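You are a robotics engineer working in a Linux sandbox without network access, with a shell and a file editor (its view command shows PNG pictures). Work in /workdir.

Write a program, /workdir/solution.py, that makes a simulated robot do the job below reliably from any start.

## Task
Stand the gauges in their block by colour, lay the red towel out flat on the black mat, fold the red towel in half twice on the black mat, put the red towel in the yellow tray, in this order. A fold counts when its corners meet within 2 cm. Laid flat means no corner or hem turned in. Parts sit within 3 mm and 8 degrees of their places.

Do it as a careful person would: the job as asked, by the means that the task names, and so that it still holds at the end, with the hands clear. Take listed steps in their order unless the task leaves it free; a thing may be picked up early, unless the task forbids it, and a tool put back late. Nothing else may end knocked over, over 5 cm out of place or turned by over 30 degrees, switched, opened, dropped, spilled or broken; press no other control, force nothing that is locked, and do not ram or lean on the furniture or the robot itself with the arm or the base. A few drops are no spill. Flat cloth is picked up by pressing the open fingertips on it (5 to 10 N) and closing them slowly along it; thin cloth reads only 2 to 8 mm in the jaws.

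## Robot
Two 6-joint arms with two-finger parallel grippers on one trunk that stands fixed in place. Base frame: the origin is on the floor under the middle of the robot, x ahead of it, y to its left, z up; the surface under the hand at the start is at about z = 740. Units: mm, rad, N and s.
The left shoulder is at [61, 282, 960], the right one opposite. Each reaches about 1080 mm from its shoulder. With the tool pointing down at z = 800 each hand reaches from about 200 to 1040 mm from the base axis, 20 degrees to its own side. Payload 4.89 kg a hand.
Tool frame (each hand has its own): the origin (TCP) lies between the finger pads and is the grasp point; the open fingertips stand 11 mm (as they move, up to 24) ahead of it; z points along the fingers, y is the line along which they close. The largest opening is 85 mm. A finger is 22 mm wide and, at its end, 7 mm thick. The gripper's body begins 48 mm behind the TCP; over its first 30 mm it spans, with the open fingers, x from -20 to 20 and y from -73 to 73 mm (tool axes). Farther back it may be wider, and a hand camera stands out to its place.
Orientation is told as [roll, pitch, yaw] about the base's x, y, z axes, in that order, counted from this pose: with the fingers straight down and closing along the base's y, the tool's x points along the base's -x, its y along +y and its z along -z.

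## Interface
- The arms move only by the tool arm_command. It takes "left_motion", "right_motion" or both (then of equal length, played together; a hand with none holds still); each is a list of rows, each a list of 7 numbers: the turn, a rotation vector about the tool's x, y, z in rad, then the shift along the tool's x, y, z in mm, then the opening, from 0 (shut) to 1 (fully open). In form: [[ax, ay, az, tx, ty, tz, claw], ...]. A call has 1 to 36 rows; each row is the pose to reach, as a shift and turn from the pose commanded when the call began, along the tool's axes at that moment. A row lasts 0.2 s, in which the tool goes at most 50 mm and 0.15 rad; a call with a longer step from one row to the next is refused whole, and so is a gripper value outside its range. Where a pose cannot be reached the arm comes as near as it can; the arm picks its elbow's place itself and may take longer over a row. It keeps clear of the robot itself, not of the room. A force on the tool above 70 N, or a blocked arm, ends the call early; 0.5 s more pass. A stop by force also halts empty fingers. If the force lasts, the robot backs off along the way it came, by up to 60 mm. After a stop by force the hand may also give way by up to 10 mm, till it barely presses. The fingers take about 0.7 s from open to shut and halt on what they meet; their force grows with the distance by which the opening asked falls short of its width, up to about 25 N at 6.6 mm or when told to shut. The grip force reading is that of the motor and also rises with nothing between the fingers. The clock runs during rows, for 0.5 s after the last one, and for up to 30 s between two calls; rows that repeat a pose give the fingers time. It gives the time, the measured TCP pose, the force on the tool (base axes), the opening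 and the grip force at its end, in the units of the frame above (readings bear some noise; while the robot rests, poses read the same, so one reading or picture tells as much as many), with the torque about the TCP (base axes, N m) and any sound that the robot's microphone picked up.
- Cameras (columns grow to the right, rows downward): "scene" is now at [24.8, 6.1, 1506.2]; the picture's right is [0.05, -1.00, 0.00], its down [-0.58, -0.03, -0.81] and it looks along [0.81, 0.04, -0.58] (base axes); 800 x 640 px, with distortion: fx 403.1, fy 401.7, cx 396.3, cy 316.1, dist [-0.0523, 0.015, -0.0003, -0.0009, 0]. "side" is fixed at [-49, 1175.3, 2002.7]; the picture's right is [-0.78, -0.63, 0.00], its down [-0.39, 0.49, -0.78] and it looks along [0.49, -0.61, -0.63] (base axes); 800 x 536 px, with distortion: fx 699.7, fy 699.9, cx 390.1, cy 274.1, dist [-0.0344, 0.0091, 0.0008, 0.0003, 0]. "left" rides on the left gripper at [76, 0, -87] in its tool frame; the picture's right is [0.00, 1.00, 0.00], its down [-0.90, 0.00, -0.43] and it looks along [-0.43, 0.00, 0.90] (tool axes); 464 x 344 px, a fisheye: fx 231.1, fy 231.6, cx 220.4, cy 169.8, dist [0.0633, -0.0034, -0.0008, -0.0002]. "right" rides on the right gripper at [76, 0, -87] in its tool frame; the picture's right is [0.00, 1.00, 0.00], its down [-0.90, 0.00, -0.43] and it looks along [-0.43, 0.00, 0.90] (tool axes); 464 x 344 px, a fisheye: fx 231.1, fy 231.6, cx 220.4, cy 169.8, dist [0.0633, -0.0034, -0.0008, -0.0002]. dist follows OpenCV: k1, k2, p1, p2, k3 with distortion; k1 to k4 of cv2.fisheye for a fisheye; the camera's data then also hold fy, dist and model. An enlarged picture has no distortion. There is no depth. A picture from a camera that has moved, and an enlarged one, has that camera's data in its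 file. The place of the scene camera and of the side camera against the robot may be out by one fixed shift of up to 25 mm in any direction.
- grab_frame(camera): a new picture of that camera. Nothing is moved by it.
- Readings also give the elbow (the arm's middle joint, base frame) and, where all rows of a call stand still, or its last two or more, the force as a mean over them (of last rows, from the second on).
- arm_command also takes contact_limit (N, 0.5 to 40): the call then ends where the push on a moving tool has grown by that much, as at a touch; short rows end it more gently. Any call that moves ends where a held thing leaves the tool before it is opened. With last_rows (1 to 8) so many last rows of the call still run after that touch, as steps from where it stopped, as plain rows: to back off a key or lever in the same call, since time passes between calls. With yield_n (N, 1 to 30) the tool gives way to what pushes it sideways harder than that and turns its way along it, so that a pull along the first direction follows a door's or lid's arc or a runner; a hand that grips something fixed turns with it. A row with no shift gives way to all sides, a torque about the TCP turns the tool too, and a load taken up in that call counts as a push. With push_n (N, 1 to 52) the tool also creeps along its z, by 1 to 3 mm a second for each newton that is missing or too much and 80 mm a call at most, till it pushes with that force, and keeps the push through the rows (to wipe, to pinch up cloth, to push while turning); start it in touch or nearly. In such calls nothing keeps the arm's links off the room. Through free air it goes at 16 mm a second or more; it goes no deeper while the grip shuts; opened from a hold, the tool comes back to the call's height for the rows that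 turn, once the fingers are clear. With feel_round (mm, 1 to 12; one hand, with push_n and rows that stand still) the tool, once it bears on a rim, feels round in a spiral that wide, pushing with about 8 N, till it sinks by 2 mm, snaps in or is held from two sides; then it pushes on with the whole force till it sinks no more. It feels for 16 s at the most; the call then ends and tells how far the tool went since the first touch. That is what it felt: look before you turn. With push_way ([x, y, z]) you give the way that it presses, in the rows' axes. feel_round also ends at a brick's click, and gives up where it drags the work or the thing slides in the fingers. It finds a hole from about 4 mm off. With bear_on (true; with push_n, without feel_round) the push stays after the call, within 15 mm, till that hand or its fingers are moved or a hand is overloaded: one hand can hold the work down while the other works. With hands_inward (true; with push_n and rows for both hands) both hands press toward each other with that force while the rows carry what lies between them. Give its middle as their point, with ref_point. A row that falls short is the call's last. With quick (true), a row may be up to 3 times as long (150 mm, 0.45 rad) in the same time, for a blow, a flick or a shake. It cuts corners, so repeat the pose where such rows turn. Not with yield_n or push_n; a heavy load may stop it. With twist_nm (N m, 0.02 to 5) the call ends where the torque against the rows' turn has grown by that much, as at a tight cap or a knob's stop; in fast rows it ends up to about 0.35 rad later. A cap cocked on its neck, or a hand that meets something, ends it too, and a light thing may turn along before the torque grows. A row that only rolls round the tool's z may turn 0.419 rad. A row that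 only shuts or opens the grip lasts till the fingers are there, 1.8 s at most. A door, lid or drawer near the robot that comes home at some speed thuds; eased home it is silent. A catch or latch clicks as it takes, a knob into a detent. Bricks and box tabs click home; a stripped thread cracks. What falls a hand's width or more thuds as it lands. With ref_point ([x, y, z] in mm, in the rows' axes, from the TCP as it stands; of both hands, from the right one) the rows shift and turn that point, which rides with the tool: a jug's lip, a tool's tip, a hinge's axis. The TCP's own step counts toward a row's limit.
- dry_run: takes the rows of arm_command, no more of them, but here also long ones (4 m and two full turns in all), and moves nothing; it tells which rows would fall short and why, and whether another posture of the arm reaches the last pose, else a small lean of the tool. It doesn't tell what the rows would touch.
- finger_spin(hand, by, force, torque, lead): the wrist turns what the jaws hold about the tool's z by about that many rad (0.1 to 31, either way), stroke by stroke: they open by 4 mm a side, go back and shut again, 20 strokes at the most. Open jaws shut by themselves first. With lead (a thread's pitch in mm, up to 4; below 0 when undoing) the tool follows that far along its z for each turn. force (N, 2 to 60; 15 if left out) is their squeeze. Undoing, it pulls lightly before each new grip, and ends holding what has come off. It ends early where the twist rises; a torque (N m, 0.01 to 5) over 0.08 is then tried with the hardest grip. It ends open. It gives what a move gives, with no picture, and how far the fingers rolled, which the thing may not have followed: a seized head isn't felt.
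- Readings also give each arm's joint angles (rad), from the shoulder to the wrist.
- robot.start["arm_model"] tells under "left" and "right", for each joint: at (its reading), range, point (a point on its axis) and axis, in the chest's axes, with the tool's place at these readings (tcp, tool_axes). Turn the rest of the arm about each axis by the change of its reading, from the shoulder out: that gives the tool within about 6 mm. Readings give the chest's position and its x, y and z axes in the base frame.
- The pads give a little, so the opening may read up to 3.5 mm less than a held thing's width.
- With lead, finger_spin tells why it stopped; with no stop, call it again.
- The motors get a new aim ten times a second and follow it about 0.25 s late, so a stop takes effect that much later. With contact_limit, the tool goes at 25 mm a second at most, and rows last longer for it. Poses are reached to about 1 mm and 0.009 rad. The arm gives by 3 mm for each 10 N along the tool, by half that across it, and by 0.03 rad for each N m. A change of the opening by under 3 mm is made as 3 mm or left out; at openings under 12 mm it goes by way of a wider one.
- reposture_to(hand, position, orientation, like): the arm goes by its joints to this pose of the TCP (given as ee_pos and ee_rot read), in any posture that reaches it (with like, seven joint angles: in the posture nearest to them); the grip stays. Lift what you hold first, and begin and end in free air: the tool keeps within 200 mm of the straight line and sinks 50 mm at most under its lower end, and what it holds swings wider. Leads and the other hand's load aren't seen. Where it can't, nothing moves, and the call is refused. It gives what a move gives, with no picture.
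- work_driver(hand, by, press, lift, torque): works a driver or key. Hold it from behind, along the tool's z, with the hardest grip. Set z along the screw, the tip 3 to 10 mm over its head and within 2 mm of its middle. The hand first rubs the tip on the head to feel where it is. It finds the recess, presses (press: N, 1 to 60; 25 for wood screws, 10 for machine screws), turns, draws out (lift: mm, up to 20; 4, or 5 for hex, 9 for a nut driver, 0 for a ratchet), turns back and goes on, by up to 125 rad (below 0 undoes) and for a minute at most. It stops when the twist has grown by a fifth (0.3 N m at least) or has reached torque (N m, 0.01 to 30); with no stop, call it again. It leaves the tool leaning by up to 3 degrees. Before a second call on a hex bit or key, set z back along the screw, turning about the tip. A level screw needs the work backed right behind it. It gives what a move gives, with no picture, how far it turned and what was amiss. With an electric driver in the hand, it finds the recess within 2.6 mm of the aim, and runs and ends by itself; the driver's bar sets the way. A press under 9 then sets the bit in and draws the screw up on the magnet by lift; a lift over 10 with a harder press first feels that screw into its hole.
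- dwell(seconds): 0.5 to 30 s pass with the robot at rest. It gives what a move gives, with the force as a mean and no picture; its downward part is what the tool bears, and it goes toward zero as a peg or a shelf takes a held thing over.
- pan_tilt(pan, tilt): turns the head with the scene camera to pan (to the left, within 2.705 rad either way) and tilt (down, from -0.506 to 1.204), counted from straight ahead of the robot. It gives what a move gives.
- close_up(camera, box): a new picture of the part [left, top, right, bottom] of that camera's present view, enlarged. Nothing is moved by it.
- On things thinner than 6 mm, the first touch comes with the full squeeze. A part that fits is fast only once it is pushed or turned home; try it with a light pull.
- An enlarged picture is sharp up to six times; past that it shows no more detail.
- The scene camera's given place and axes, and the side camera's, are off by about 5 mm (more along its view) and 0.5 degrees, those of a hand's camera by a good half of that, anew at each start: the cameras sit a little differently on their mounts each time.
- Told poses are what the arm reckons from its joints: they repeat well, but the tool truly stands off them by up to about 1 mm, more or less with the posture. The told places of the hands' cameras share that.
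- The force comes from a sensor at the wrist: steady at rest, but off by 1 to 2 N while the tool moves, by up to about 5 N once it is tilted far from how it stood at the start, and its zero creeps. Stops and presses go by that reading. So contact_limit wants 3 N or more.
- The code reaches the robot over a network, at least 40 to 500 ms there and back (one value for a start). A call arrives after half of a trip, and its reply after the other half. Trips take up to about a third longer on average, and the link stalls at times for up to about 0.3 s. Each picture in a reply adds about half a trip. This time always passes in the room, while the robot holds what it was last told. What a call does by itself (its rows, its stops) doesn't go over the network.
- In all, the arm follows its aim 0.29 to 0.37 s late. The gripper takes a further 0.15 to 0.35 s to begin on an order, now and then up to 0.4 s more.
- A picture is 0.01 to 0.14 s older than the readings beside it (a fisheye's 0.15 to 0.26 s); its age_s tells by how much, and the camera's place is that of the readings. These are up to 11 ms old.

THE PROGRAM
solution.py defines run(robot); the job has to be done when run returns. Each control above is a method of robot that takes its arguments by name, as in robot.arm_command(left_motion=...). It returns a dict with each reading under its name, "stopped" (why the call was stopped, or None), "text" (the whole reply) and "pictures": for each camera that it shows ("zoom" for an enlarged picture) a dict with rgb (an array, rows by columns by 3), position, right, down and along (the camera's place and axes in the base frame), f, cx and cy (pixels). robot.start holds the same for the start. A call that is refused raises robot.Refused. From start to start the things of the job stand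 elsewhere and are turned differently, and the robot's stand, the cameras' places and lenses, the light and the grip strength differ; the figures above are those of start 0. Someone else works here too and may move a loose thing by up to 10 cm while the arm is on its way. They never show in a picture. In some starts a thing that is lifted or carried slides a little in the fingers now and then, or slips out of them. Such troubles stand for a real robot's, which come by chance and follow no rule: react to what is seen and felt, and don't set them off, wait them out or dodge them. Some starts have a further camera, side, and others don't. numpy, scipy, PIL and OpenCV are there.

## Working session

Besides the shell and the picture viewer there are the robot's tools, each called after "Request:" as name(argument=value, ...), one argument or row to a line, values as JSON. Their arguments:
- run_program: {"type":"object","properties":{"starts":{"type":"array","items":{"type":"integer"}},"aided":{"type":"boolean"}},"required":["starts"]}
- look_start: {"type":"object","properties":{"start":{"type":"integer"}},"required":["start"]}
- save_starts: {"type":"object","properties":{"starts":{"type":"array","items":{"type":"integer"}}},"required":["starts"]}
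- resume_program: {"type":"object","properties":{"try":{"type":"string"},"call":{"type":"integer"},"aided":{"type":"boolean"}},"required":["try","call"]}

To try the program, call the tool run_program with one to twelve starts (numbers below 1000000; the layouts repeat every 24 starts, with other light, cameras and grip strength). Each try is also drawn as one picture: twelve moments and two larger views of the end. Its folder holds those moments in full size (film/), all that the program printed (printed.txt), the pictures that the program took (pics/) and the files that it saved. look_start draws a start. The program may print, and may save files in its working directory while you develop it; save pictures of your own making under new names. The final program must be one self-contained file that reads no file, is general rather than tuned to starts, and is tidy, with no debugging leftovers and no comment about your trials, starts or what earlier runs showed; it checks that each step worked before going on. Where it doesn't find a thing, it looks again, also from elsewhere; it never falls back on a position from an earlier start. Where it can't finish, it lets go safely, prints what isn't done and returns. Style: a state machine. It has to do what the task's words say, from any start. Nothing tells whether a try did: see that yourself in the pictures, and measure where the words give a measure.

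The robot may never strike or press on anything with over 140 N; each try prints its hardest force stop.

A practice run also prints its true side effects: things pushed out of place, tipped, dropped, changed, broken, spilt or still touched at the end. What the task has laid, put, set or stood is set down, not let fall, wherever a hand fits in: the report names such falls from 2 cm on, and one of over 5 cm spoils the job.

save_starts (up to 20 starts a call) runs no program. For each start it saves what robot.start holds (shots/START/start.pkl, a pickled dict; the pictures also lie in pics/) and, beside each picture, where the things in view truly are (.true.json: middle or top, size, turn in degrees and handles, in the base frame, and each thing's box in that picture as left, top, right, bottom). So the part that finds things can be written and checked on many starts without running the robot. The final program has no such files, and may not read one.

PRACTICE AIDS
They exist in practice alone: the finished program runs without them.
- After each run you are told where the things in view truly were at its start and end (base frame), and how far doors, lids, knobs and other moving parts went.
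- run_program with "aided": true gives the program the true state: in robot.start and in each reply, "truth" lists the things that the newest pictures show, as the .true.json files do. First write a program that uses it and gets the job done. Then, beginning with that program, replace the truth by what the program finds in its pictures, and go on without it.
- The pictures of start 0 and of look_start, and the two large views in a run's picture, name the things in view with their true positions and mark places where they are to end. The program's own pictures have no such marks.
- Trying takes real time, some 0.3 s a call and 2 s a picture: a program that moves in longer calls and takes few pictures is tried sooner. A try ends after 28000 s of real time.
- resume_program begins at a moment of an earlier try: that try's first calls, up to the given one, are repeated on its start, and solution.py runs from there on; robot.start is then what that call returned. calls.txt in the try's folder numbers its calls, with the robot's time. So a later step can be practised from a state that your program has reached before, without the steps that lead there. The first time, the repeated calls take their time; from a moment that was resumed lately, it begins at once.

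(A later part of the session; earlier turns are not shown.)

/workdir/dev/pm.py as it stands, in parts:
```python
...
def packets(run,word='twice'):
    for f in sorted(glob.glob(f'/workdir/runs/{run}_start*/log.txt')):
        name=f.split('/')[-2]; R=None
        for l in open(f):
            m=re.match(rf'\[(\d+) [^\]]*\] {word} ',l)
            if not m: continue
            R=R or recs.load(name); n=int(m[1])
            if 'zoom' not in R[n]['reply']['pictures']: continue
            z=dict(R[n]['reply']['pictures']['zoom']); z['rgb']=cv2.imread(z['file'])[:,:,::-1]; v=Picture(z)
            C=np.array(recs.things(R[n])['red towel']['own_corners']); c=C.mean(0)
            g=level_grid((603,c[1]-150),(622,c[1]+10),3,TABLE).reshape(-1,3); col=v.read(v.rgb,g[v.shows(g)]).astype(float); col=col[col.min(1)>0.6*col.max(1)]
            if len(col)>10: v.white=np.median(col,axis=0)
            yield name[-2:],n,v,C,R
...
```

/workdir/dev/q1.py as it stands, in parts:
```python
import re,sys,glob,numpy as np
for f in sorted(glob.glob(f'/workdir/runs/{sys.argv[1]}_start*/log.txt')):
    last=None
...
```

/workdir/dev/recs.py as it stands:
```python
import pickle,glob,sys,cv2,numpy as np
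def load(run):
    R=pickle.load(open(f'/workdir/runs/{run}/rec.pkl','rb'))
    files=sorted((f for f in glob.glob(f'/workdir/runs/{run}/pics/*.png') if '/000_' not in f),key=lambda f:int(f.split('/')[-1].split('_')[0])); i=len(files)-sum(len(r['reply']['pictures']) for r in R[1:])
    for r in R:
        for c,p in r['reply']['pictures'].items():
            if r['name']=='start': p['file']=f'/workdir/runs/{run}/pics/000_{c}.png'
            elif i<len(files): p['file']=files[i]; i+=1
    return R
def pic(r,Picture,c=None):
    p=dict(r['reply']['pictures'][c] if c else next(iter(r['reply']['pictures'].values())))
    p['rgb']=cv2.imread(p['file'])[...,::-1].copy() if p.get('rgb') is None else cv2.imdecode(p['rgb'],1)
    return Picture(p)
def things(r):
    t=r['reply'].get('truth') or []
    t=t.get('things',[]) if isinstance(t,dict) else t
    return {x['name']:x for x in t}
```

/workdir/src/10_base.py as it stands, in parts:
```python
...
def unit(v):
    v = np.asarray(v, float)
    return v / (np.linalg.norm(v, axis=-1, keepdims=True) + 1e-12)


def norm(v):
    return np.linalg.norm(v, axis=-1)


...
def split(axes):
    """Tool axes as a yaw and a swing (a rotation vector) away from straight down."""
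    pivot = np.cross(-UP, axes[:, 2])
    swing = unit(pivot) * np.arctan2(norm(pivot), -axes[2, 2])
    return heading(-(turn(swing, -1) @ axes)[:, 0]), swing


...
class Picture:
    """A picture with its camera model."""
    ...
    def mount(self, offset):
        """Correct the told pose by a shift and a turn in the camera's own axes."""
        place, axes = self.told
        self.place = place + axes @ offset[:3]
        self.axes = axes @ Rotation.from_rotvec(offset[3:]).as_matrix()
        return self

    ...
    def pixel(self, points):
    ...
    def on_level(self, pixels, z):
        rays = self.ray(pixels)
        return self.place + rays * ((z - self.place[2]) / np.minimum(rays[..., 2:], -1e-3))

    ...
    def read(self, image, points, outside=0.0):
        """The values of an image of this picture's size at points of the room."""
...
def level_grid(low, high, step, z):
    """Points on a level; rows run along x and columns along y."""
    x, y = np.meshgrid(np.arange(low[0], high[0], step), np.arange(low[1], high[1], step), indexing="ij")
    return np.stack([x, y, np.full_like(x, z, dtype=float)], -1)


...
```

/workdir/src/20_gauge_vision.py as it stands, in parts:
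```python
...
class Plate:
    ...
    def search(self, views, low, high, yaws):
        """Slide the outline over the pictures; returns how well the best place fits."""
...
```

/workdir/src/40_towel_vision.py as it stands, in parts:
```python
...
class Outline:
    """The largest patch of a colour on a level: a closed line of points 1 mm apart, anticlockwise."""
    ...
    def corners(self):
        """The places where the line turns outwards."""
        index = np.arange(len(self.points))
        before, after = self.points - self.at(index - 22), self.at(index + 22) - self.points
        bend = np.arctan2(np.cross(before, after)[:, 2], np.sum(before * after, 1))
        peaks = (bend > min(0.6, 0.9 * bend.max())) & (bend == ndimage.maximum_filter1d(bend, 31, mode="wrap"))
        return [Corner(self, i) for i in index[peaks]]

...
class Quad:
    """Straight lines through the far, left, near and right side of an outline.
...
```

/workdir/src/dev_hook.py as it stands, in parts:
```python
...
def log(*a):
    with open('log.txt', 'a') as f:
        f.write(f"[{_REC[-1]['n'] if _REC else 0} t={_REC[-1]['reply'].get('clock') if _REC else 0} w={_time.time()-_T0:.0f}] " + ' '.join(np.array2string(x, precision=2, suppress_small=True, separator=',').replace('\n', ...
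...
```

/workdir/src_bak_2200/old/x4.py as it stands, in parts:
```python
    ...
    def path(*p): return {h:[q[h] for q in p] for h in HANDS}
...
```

View /workdir/dev/v.png

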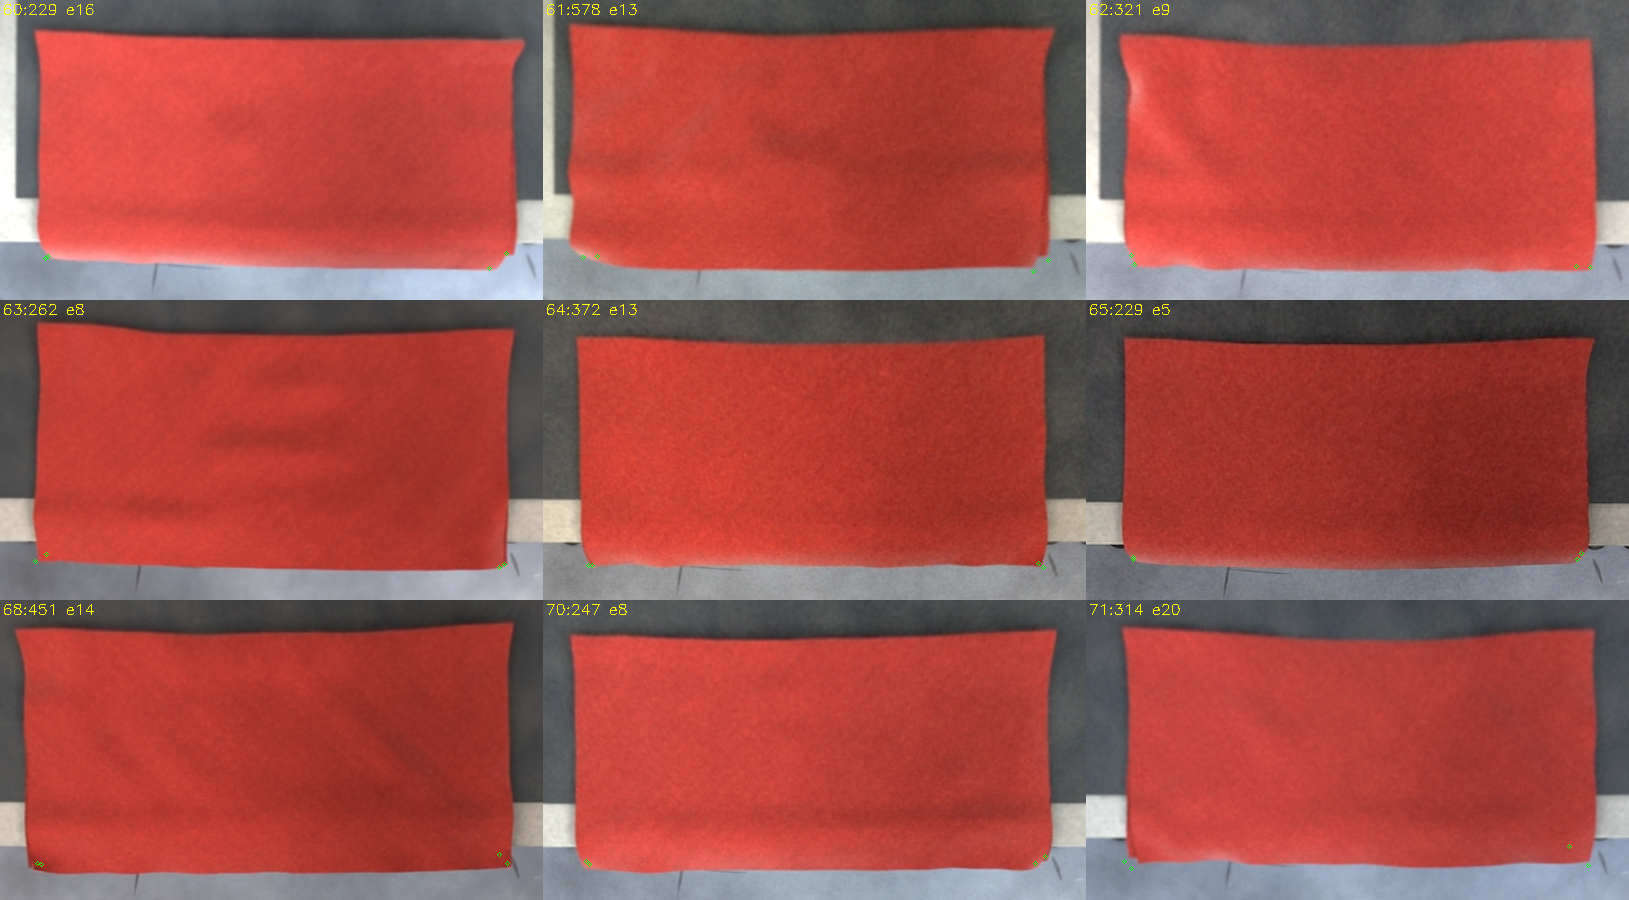

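```bash
cd /workdir && cat > dev/once2.py <<'E'
import sys; sys.path[:0]=['/workdir/dev']
from pm import *
for run in sys.argv[1:]:
  for s,n,v,C,R in packets(run,'once'):
    txt=open(f'/workdir/runs/{run}_start{s}/log.txt').read(); seat=np.array(eval(re.search(r'seat (\[.*?\])',txt)[1]))/[1,1,1,57,57,57]; v.mount(seat)
    c=C.mean(0); o=Outline(v,'towel',(540,c[1]-220),(800,c[1]+220),744.); q=Quad(o); P=o.points
    def band(a,b):
        m=(P[:,0]>a)&(P[:,0]<b); L=np.median(P[m&(P[:,1]>o.middle[1]),1]); Rr=np.median(P[m&(P[:,1]<o.middle[1]),1]); return (L+Rr)/2,L-Rr
    (m1,w1),(m2,w2),(m3,w3)=band(603,630),band(670,700),band(725,742)
    k=np.argsort(-C[:,1]); e=(abs(C[k[0],1]-C[k[1],1])+abs(C[k[2],1]-C[k[3],1]))/2; d=norm(C[:,None]-C)
    ends=[P[abs(P[:,1]-m2-a)<12,0].max() for a in (150,0,-150)]
    if min(max(d[0,1],d[2,3]),max(d[0,3],d[1,2]))<30:
      print(run,s,n,'err %2.0f ey %4.1f | w %.1f %.1f %.1f | mid err quad %4.1f band %4.1f extrap %4.1f | crease-hem mid %4.1f ends %s'%(min(max(d[0,1],d[2,3]),max(d[0,3],d[1,2])),e,w1,w2,w3,q.corners[[1,2],1].mean()-c[1],m1-c[1],m1+(m1-m2)*.45-c[1],m3-m1,np.round(ends)))
E
python3 dev/once2.py 043 038 | sort -k7 -n
```

```text
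038 46 86 err 10 ey  0.5 | w 328.5 328.6 113.1 | mid err quad -0.3 band -0.3 extrap -0.5 | crease-hem mid -0.7 ends [748. 738. 746.]
038 41 120 err  9 ey  1.0 | w 329.5 329.0 333.0 | mid err quad  1.2 band  0.2 extrap  0.1 | crease-hem mid -2.5 ends [753. 748. 751.]
038 27 85 err  9 ey  1.5 | w 328.0 329.0 337.3 | mid err quad  1.8 band  2.0 extrap  1.7 | crease-hem mid -0.6 ends [747. 743. 747.]
038 35 124 err  4 ey  1.5 | w 330.8 329.3 113.5 | mid err quad  0.5 band  0.6 extrap  0.7 | crease-hem mid -4.2 ends [748. 739. 747.]
038 40 74 err  4 ey  1.5 | w 326.2 330.7 333.8 | mid err quad  0.5 band -0.1 extrap -1.2 | crease-hem mid  1.2 ends [752. 743. 752.]
043 65 229 err  5 ey  1.5 | w 329.0 328.0 330.8 | mid err quad  1.6 band  1.5 extrap  1.7 | crease-hem mid -0.9 ends [748. 744. 749.]
043 67 218 err  5 ey  1.5 | w 327.2 329.0 334.0 | mid err quad  1.6 band  1.6 extrap  1.7 | crease-hem mid -0.6 ends [749. 744. 748.]
043 68 210 err  6 ey  1.5 | w 329.7 330.0 334.1 | mid err quad  1.0 band  0.9 extrap  1.3 | crease-hem mid -1.9 ends [751. 746. 749.]
043 61 270 err  7 ey  2.0 | w 328.4 330.0 110.2 | mid err quad  1.8 band  1.8 extrap  1.7 | crease-hem mid  1.5 ends [746. 739. 748.]
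038 30 103 err  8 ey  2.5 | w 329.0 329.0 334.9 | mid err quad -1.9 band -2.5 extrap -1.6 | crease-hem mid -3.9 ends [753. 746. 743.]
038 32 83 err  8 ey  2.5 | w 329.0 329.0 335.5 | mid err quad  2.2 band  1.5 extrap  1.5 | crease-hem mid -1.3 ends [753. 745. 750.]
038 40 194 err 16 ey  2.5 | w 326.7 330.2 334.0 | mid err quad  0.2 band -1.4 extrap -1.9 | crease-hem mid  0.1 ends [750. 744. 749.]
043 64 372 err 13 ey  2.5 | w 328.5 330.7 71.3 | mid err quad -0.5 band -0.3 extrap -0.7 | crease-hem mid -7.4 ends [747. 741. 747.]
043 67 334 err  7 ey  2.5 | w 328.8 329.0 72.7 | mid err quad  0.6 band  0.6 extrap  0.2 | crease-hem mid -11.5 ends [748. 741. 747.]
043 70 247 err  8 ey  3.5 | w 329.0 327.0 333.7 | mid err quad  1.5 band  1.5 extrap  1.0 | crease-hem mid  0.2 ends [747. 745. 750.]
038 25 110 err 12 ey  5.0 | w 329.0 327.0 331.0 | mid err quad -2.2 band -1.5 extrap -1.5 | crease-hem mid  0.0 ends [751. 745. 750.]
038 27 149 err  9 ey  5.0 | w 331.0 329.0 142.7 | mid err quad  0.5 band  0.5 extrap  0.5 | crease-hem mid -20.1 ends [747. 741. 746.]
043 60 229 err 16 ey  5.0 | w 333.0 330.0 334.7 | mid err quad  0.9 band  0.5 extrap -0.2 | crease-hem mid  1.0 ends [748. 743. 742.]
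043 63 262 err  8 ey  5.0 | w 330.2 328.5 332.0 | mid err quad  2.6 band  2.1 extrap  2.5 | crease-hem mid -2.1 ends [754. 746. 750.]
038 38 122 err 23 ey  5.5 | w 328.5 329.0 335.2 | mid err quad  0.8 band  1.8 extrap  1.4 | crease-hem mid  0.8 ends [749. 744. 750.]
043 62 321 err  9 ey  6.0 | w 329.0 327.9 110.9 | mid err quad -3.4 band -2.5 extrap -2.3 | crease-hem mid  2.6 ends [746. 738. 743.]
043 68 451 err 14 ey  6.0 | w 331.0 331.0 333.9 | mid err quad -1.0 band -0.5 extrap -1.4 | crease-hem mid  2.6 ends [750. 747. 753.]
043 71 314 err 20 ey  7.5 | w 330.0 329.0 90.9 | mid err quad -2.1 band -2.0 extrap -1.8 | crease-hem mid -5.5 ends [749. 739. 746.]
043 61 578 err 13 ey 10.5 | w 329.0 328.0 51.4 | mid err quad -0.1 band -0.5 extrap -1.2 | crease-hem mid  7.7 ends [747. 741. 747.]
```

```bash
cd /workdir && cat dev/dog.py | head -30; cat dev/seq.py; cat > dev/flat.py <<'E'
"""corners of the towel when it was accepted as flat: flat.py run [start:call ...]"""
import sys; sys.path[:0]=['/workdir/dev']
from pm import *
rows=[]; want=sys.argv[2:]
for f in sorted(glob.glob(f'/workdir/runs/{sys.argv[1]}_start*/log.txt')):
    name=f.split('/')[-2]; s=name.split('start')[1]; txt=open(f).read()
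    ns=[int(w.split(':')[1]) for w in want if w.split(':')[0]==s] if want else [int(n) for n in re.findall(r'\[(\d+) [^\]]*\] STATE fold_once',txt)]
    if not ns: continue
    R=recs.load(name); seat=np.array(eval(re.search(r'seat (\[.*?\])',txt)[1]))/[1,1,1,57,57,57]
    for n in ns:
        z=dict(R[n]['reply']['pictures']['zoom']); z['rgb']=cv2.imread(z['file'])[:,:,::-1]; v=Picture(z).mount(seat)
        C=np.array(recs.things(R[n])['red towel']['own_corners']); row=[]
        for p in C[np.argsort(np.arctan2(*(C-C.mean(0)).T[1::-1]))]:
            c=p+unit(C.mean(0)-p)*12; g=level_grid(c[:2]-35,c[:2]+35,0.55,743); im=np.clip(v.read(v.rgb,g)[::-1,::-1,::-1]*1.4,0,255).astype(np.uint8).copy()[:127,:127]
            q=(v.on_level(v.pixel(p),743)-g[-1,-1])/-0.55; cv2.circle(im,(int(q[1]),int(q[0])),2,(0,255,0),1); cv2.putText(im,f'{p[2]-742:.0f}',(2,124),0,0.4,(0,255,255),1); row.append(im)
        cv2.putText(row[0],f'{s}:{n}',(2,12),0,0.45,(0,255,255),1); rows.append(np.hstack(row+[np.zeros((127,8,3),np.uint8)]))
rows+=[np.zeros_like(rows[0])]*(-len(rows)%3)
cv2.imwrite('/workdir/dev/v.png',np.vstack([np.hstack(rows[i:i+3]) for i in range(0,len(rows),3)]))
E
python3 dev/flat.py 043
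```

```text
"""dog.py run:call ... : crops round each corner in the outline pictures"""
import sys,glob,re,numpy as np,cv2,pickle; sys.path[:0]=['/workdir','/workdir/dev']
import recs, solution as S
tiles=[]
for a in sys.argv[1:]:
    name,k,*ns=a.split(':'); R=recs.load(name); L=open(f'/workdir/runs/{name}/log.txt').read()
    m=re.search(r'seat (\[.*?\])',L); seat=np.array(eval(m.group(1)))/[1,1,1,57,57,57] if m else np.zeros(6)
    for n in map(int,ns):
        z=dict(R[n]['reply']['pictures']['zoom']); z['rgb']=cv2.imread(z['file'])[:,:,::-1]; v=S.Picture(z).mount(seat)
        C=np.array(recs.things(R[n])['red towel']['own_corners']); c=C[int(k)]
        g=S.level_grid(c[:2]-55,c[:2]+55,0.5,743); im=np.clip(v.read(v.rgb,g)[::-1,::-1,::-1]*1.4,0,255).astype(np.uint8).copy()
        cv2.circle(im,(110,110),2,(0,255,0),1); cv2.putText(im,f'{name[-2:]}:{n} c{k} z{c[2]:.0f}',(2,14),0,0.5,(0,255,255),1); tiles.append(im)
tiles+=[np.zeros_like(tiles[0])]*(-len(tiles)%7)
cv2.imwrite('/workdir/dev/v.png',np.vstack([np.hstack(tiles[i:i+7]) for i in range(0,len(tiles),7)]))
"""seq.py run start... : per look at a nearly flat towel: action before, true error of each own corner against the best square, z"""
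import sys,re,numpy as np
from scipy import optimize
def fit(C):
    best=None
    for sg in (1,-1):
        P=np.array([[1,1],[-1,1],[-1,-1],[1,-1]])[::sg]*162.8
        z=P@[1,1j]; c=C[:,:2]@[1,1j]
        for skip in range(4):
            m=np.arange(4)!=skip; a=np.sum((c[m]-c[m].mean())*np.conj(z[m]-z[m].mean())); a/=abs(a)
            e=abs(c-(c[m].mean()+a*(z-z[m].mean())))
            if best is None or e.sum()<best.sum(): best=e
    return best
for s in sys.argv[2:]:
    out=[]; act=''
    for l in open(f'/workdir/runs/{sys.argv[1]}_start{s}/log.txt'):
        m=re.match(r'\[(\d+) t=\S+ w=(\d+)\] (.*)',l)
        if not m: continue
        n,w,t=m.groups()
        if t.startswith('STATE') and 'judge' not in t: act=t[6:9]
        if t.startswith('turn out'): act=('BR' if 'True' in t else 'RO')+''.join(h[0] for h in re.findall('left|right',t))
        if t.startswith('outline left') and float(t.split()[2])>0.92 and 'True' in t and '|' in t:
            C=np.array(eval(t.split('| ')[1].rsplit(' ',1)[0]),float); e=fit(C); mid=C.mean(0)
            out.append(f"{n}{act}:"+','.join(f"{k}{'F' if C[k,0]>mid[0] else 'N'}{'L' if C[k,1]>mid[1] else 'R'}{e[k]:.0f}^{C[k,2]-743:.0f}" for k in range(4) if e[k]>9 or C[k,2]>748))
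    print(s,' '.join(out))
```

View /workdir/dev/v.png

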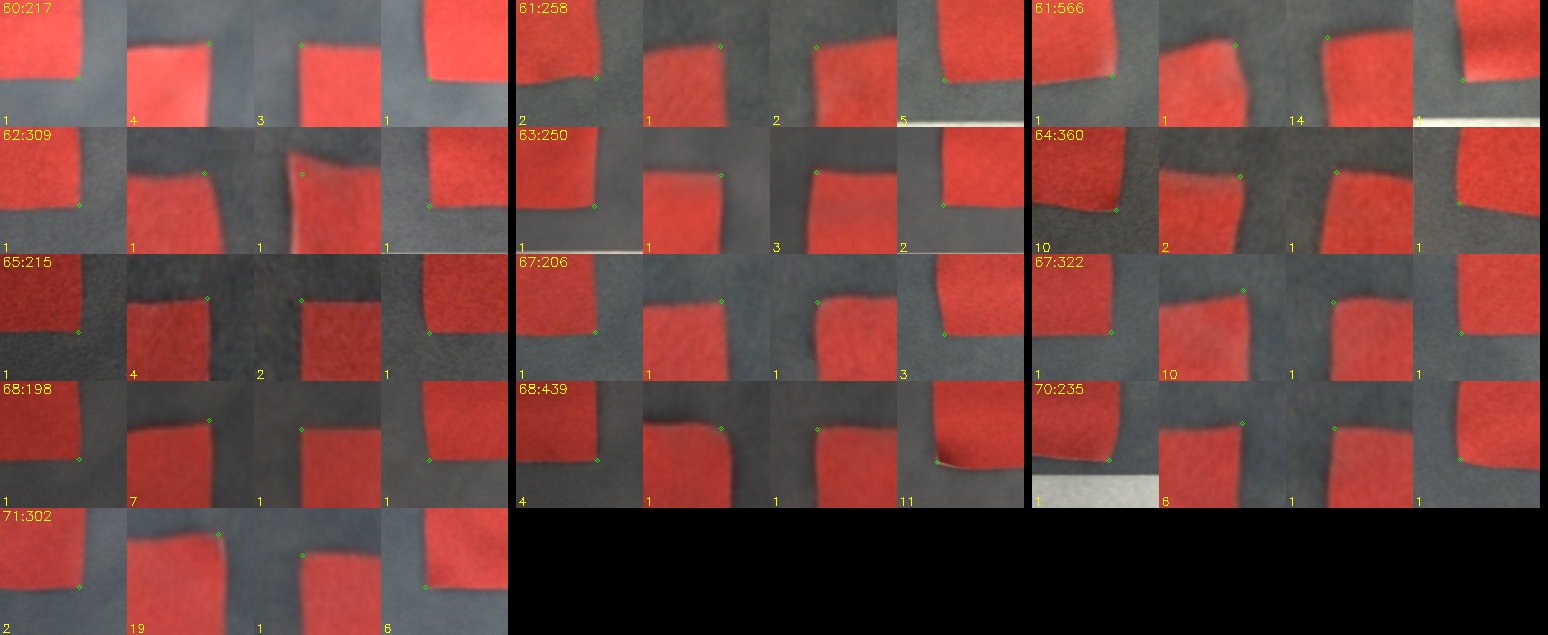

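```bash
cd /workdir; wc -l src/*.py; cat dev/build.sh
```

```text
   423 src/10_base.py
   286 src/20_gauge_vision.py
   400 src/30_gauge_work.py
   183 src/40_towel_vision.py
   189 src/50_towel_work.py
   433 src/55_towel_work.py
   182 src/60_job.py
    48 src/dev_hook.py
    10 src/main.py
    16 src/y1.py
    25 src/z1.py
    10 src/z2.py
    18 src/z3.py
    46 src/z4.py
    10 src/z5.py
    35 src/zlib.py
  2314 total
#!/bin/bash
# usage: build.sh main-file(s)
cd /workdir; cat src/[1-6]*.py "$@" src/dev_hook.py > solution.py; python3 -m py_compile solution.py && echo built
```

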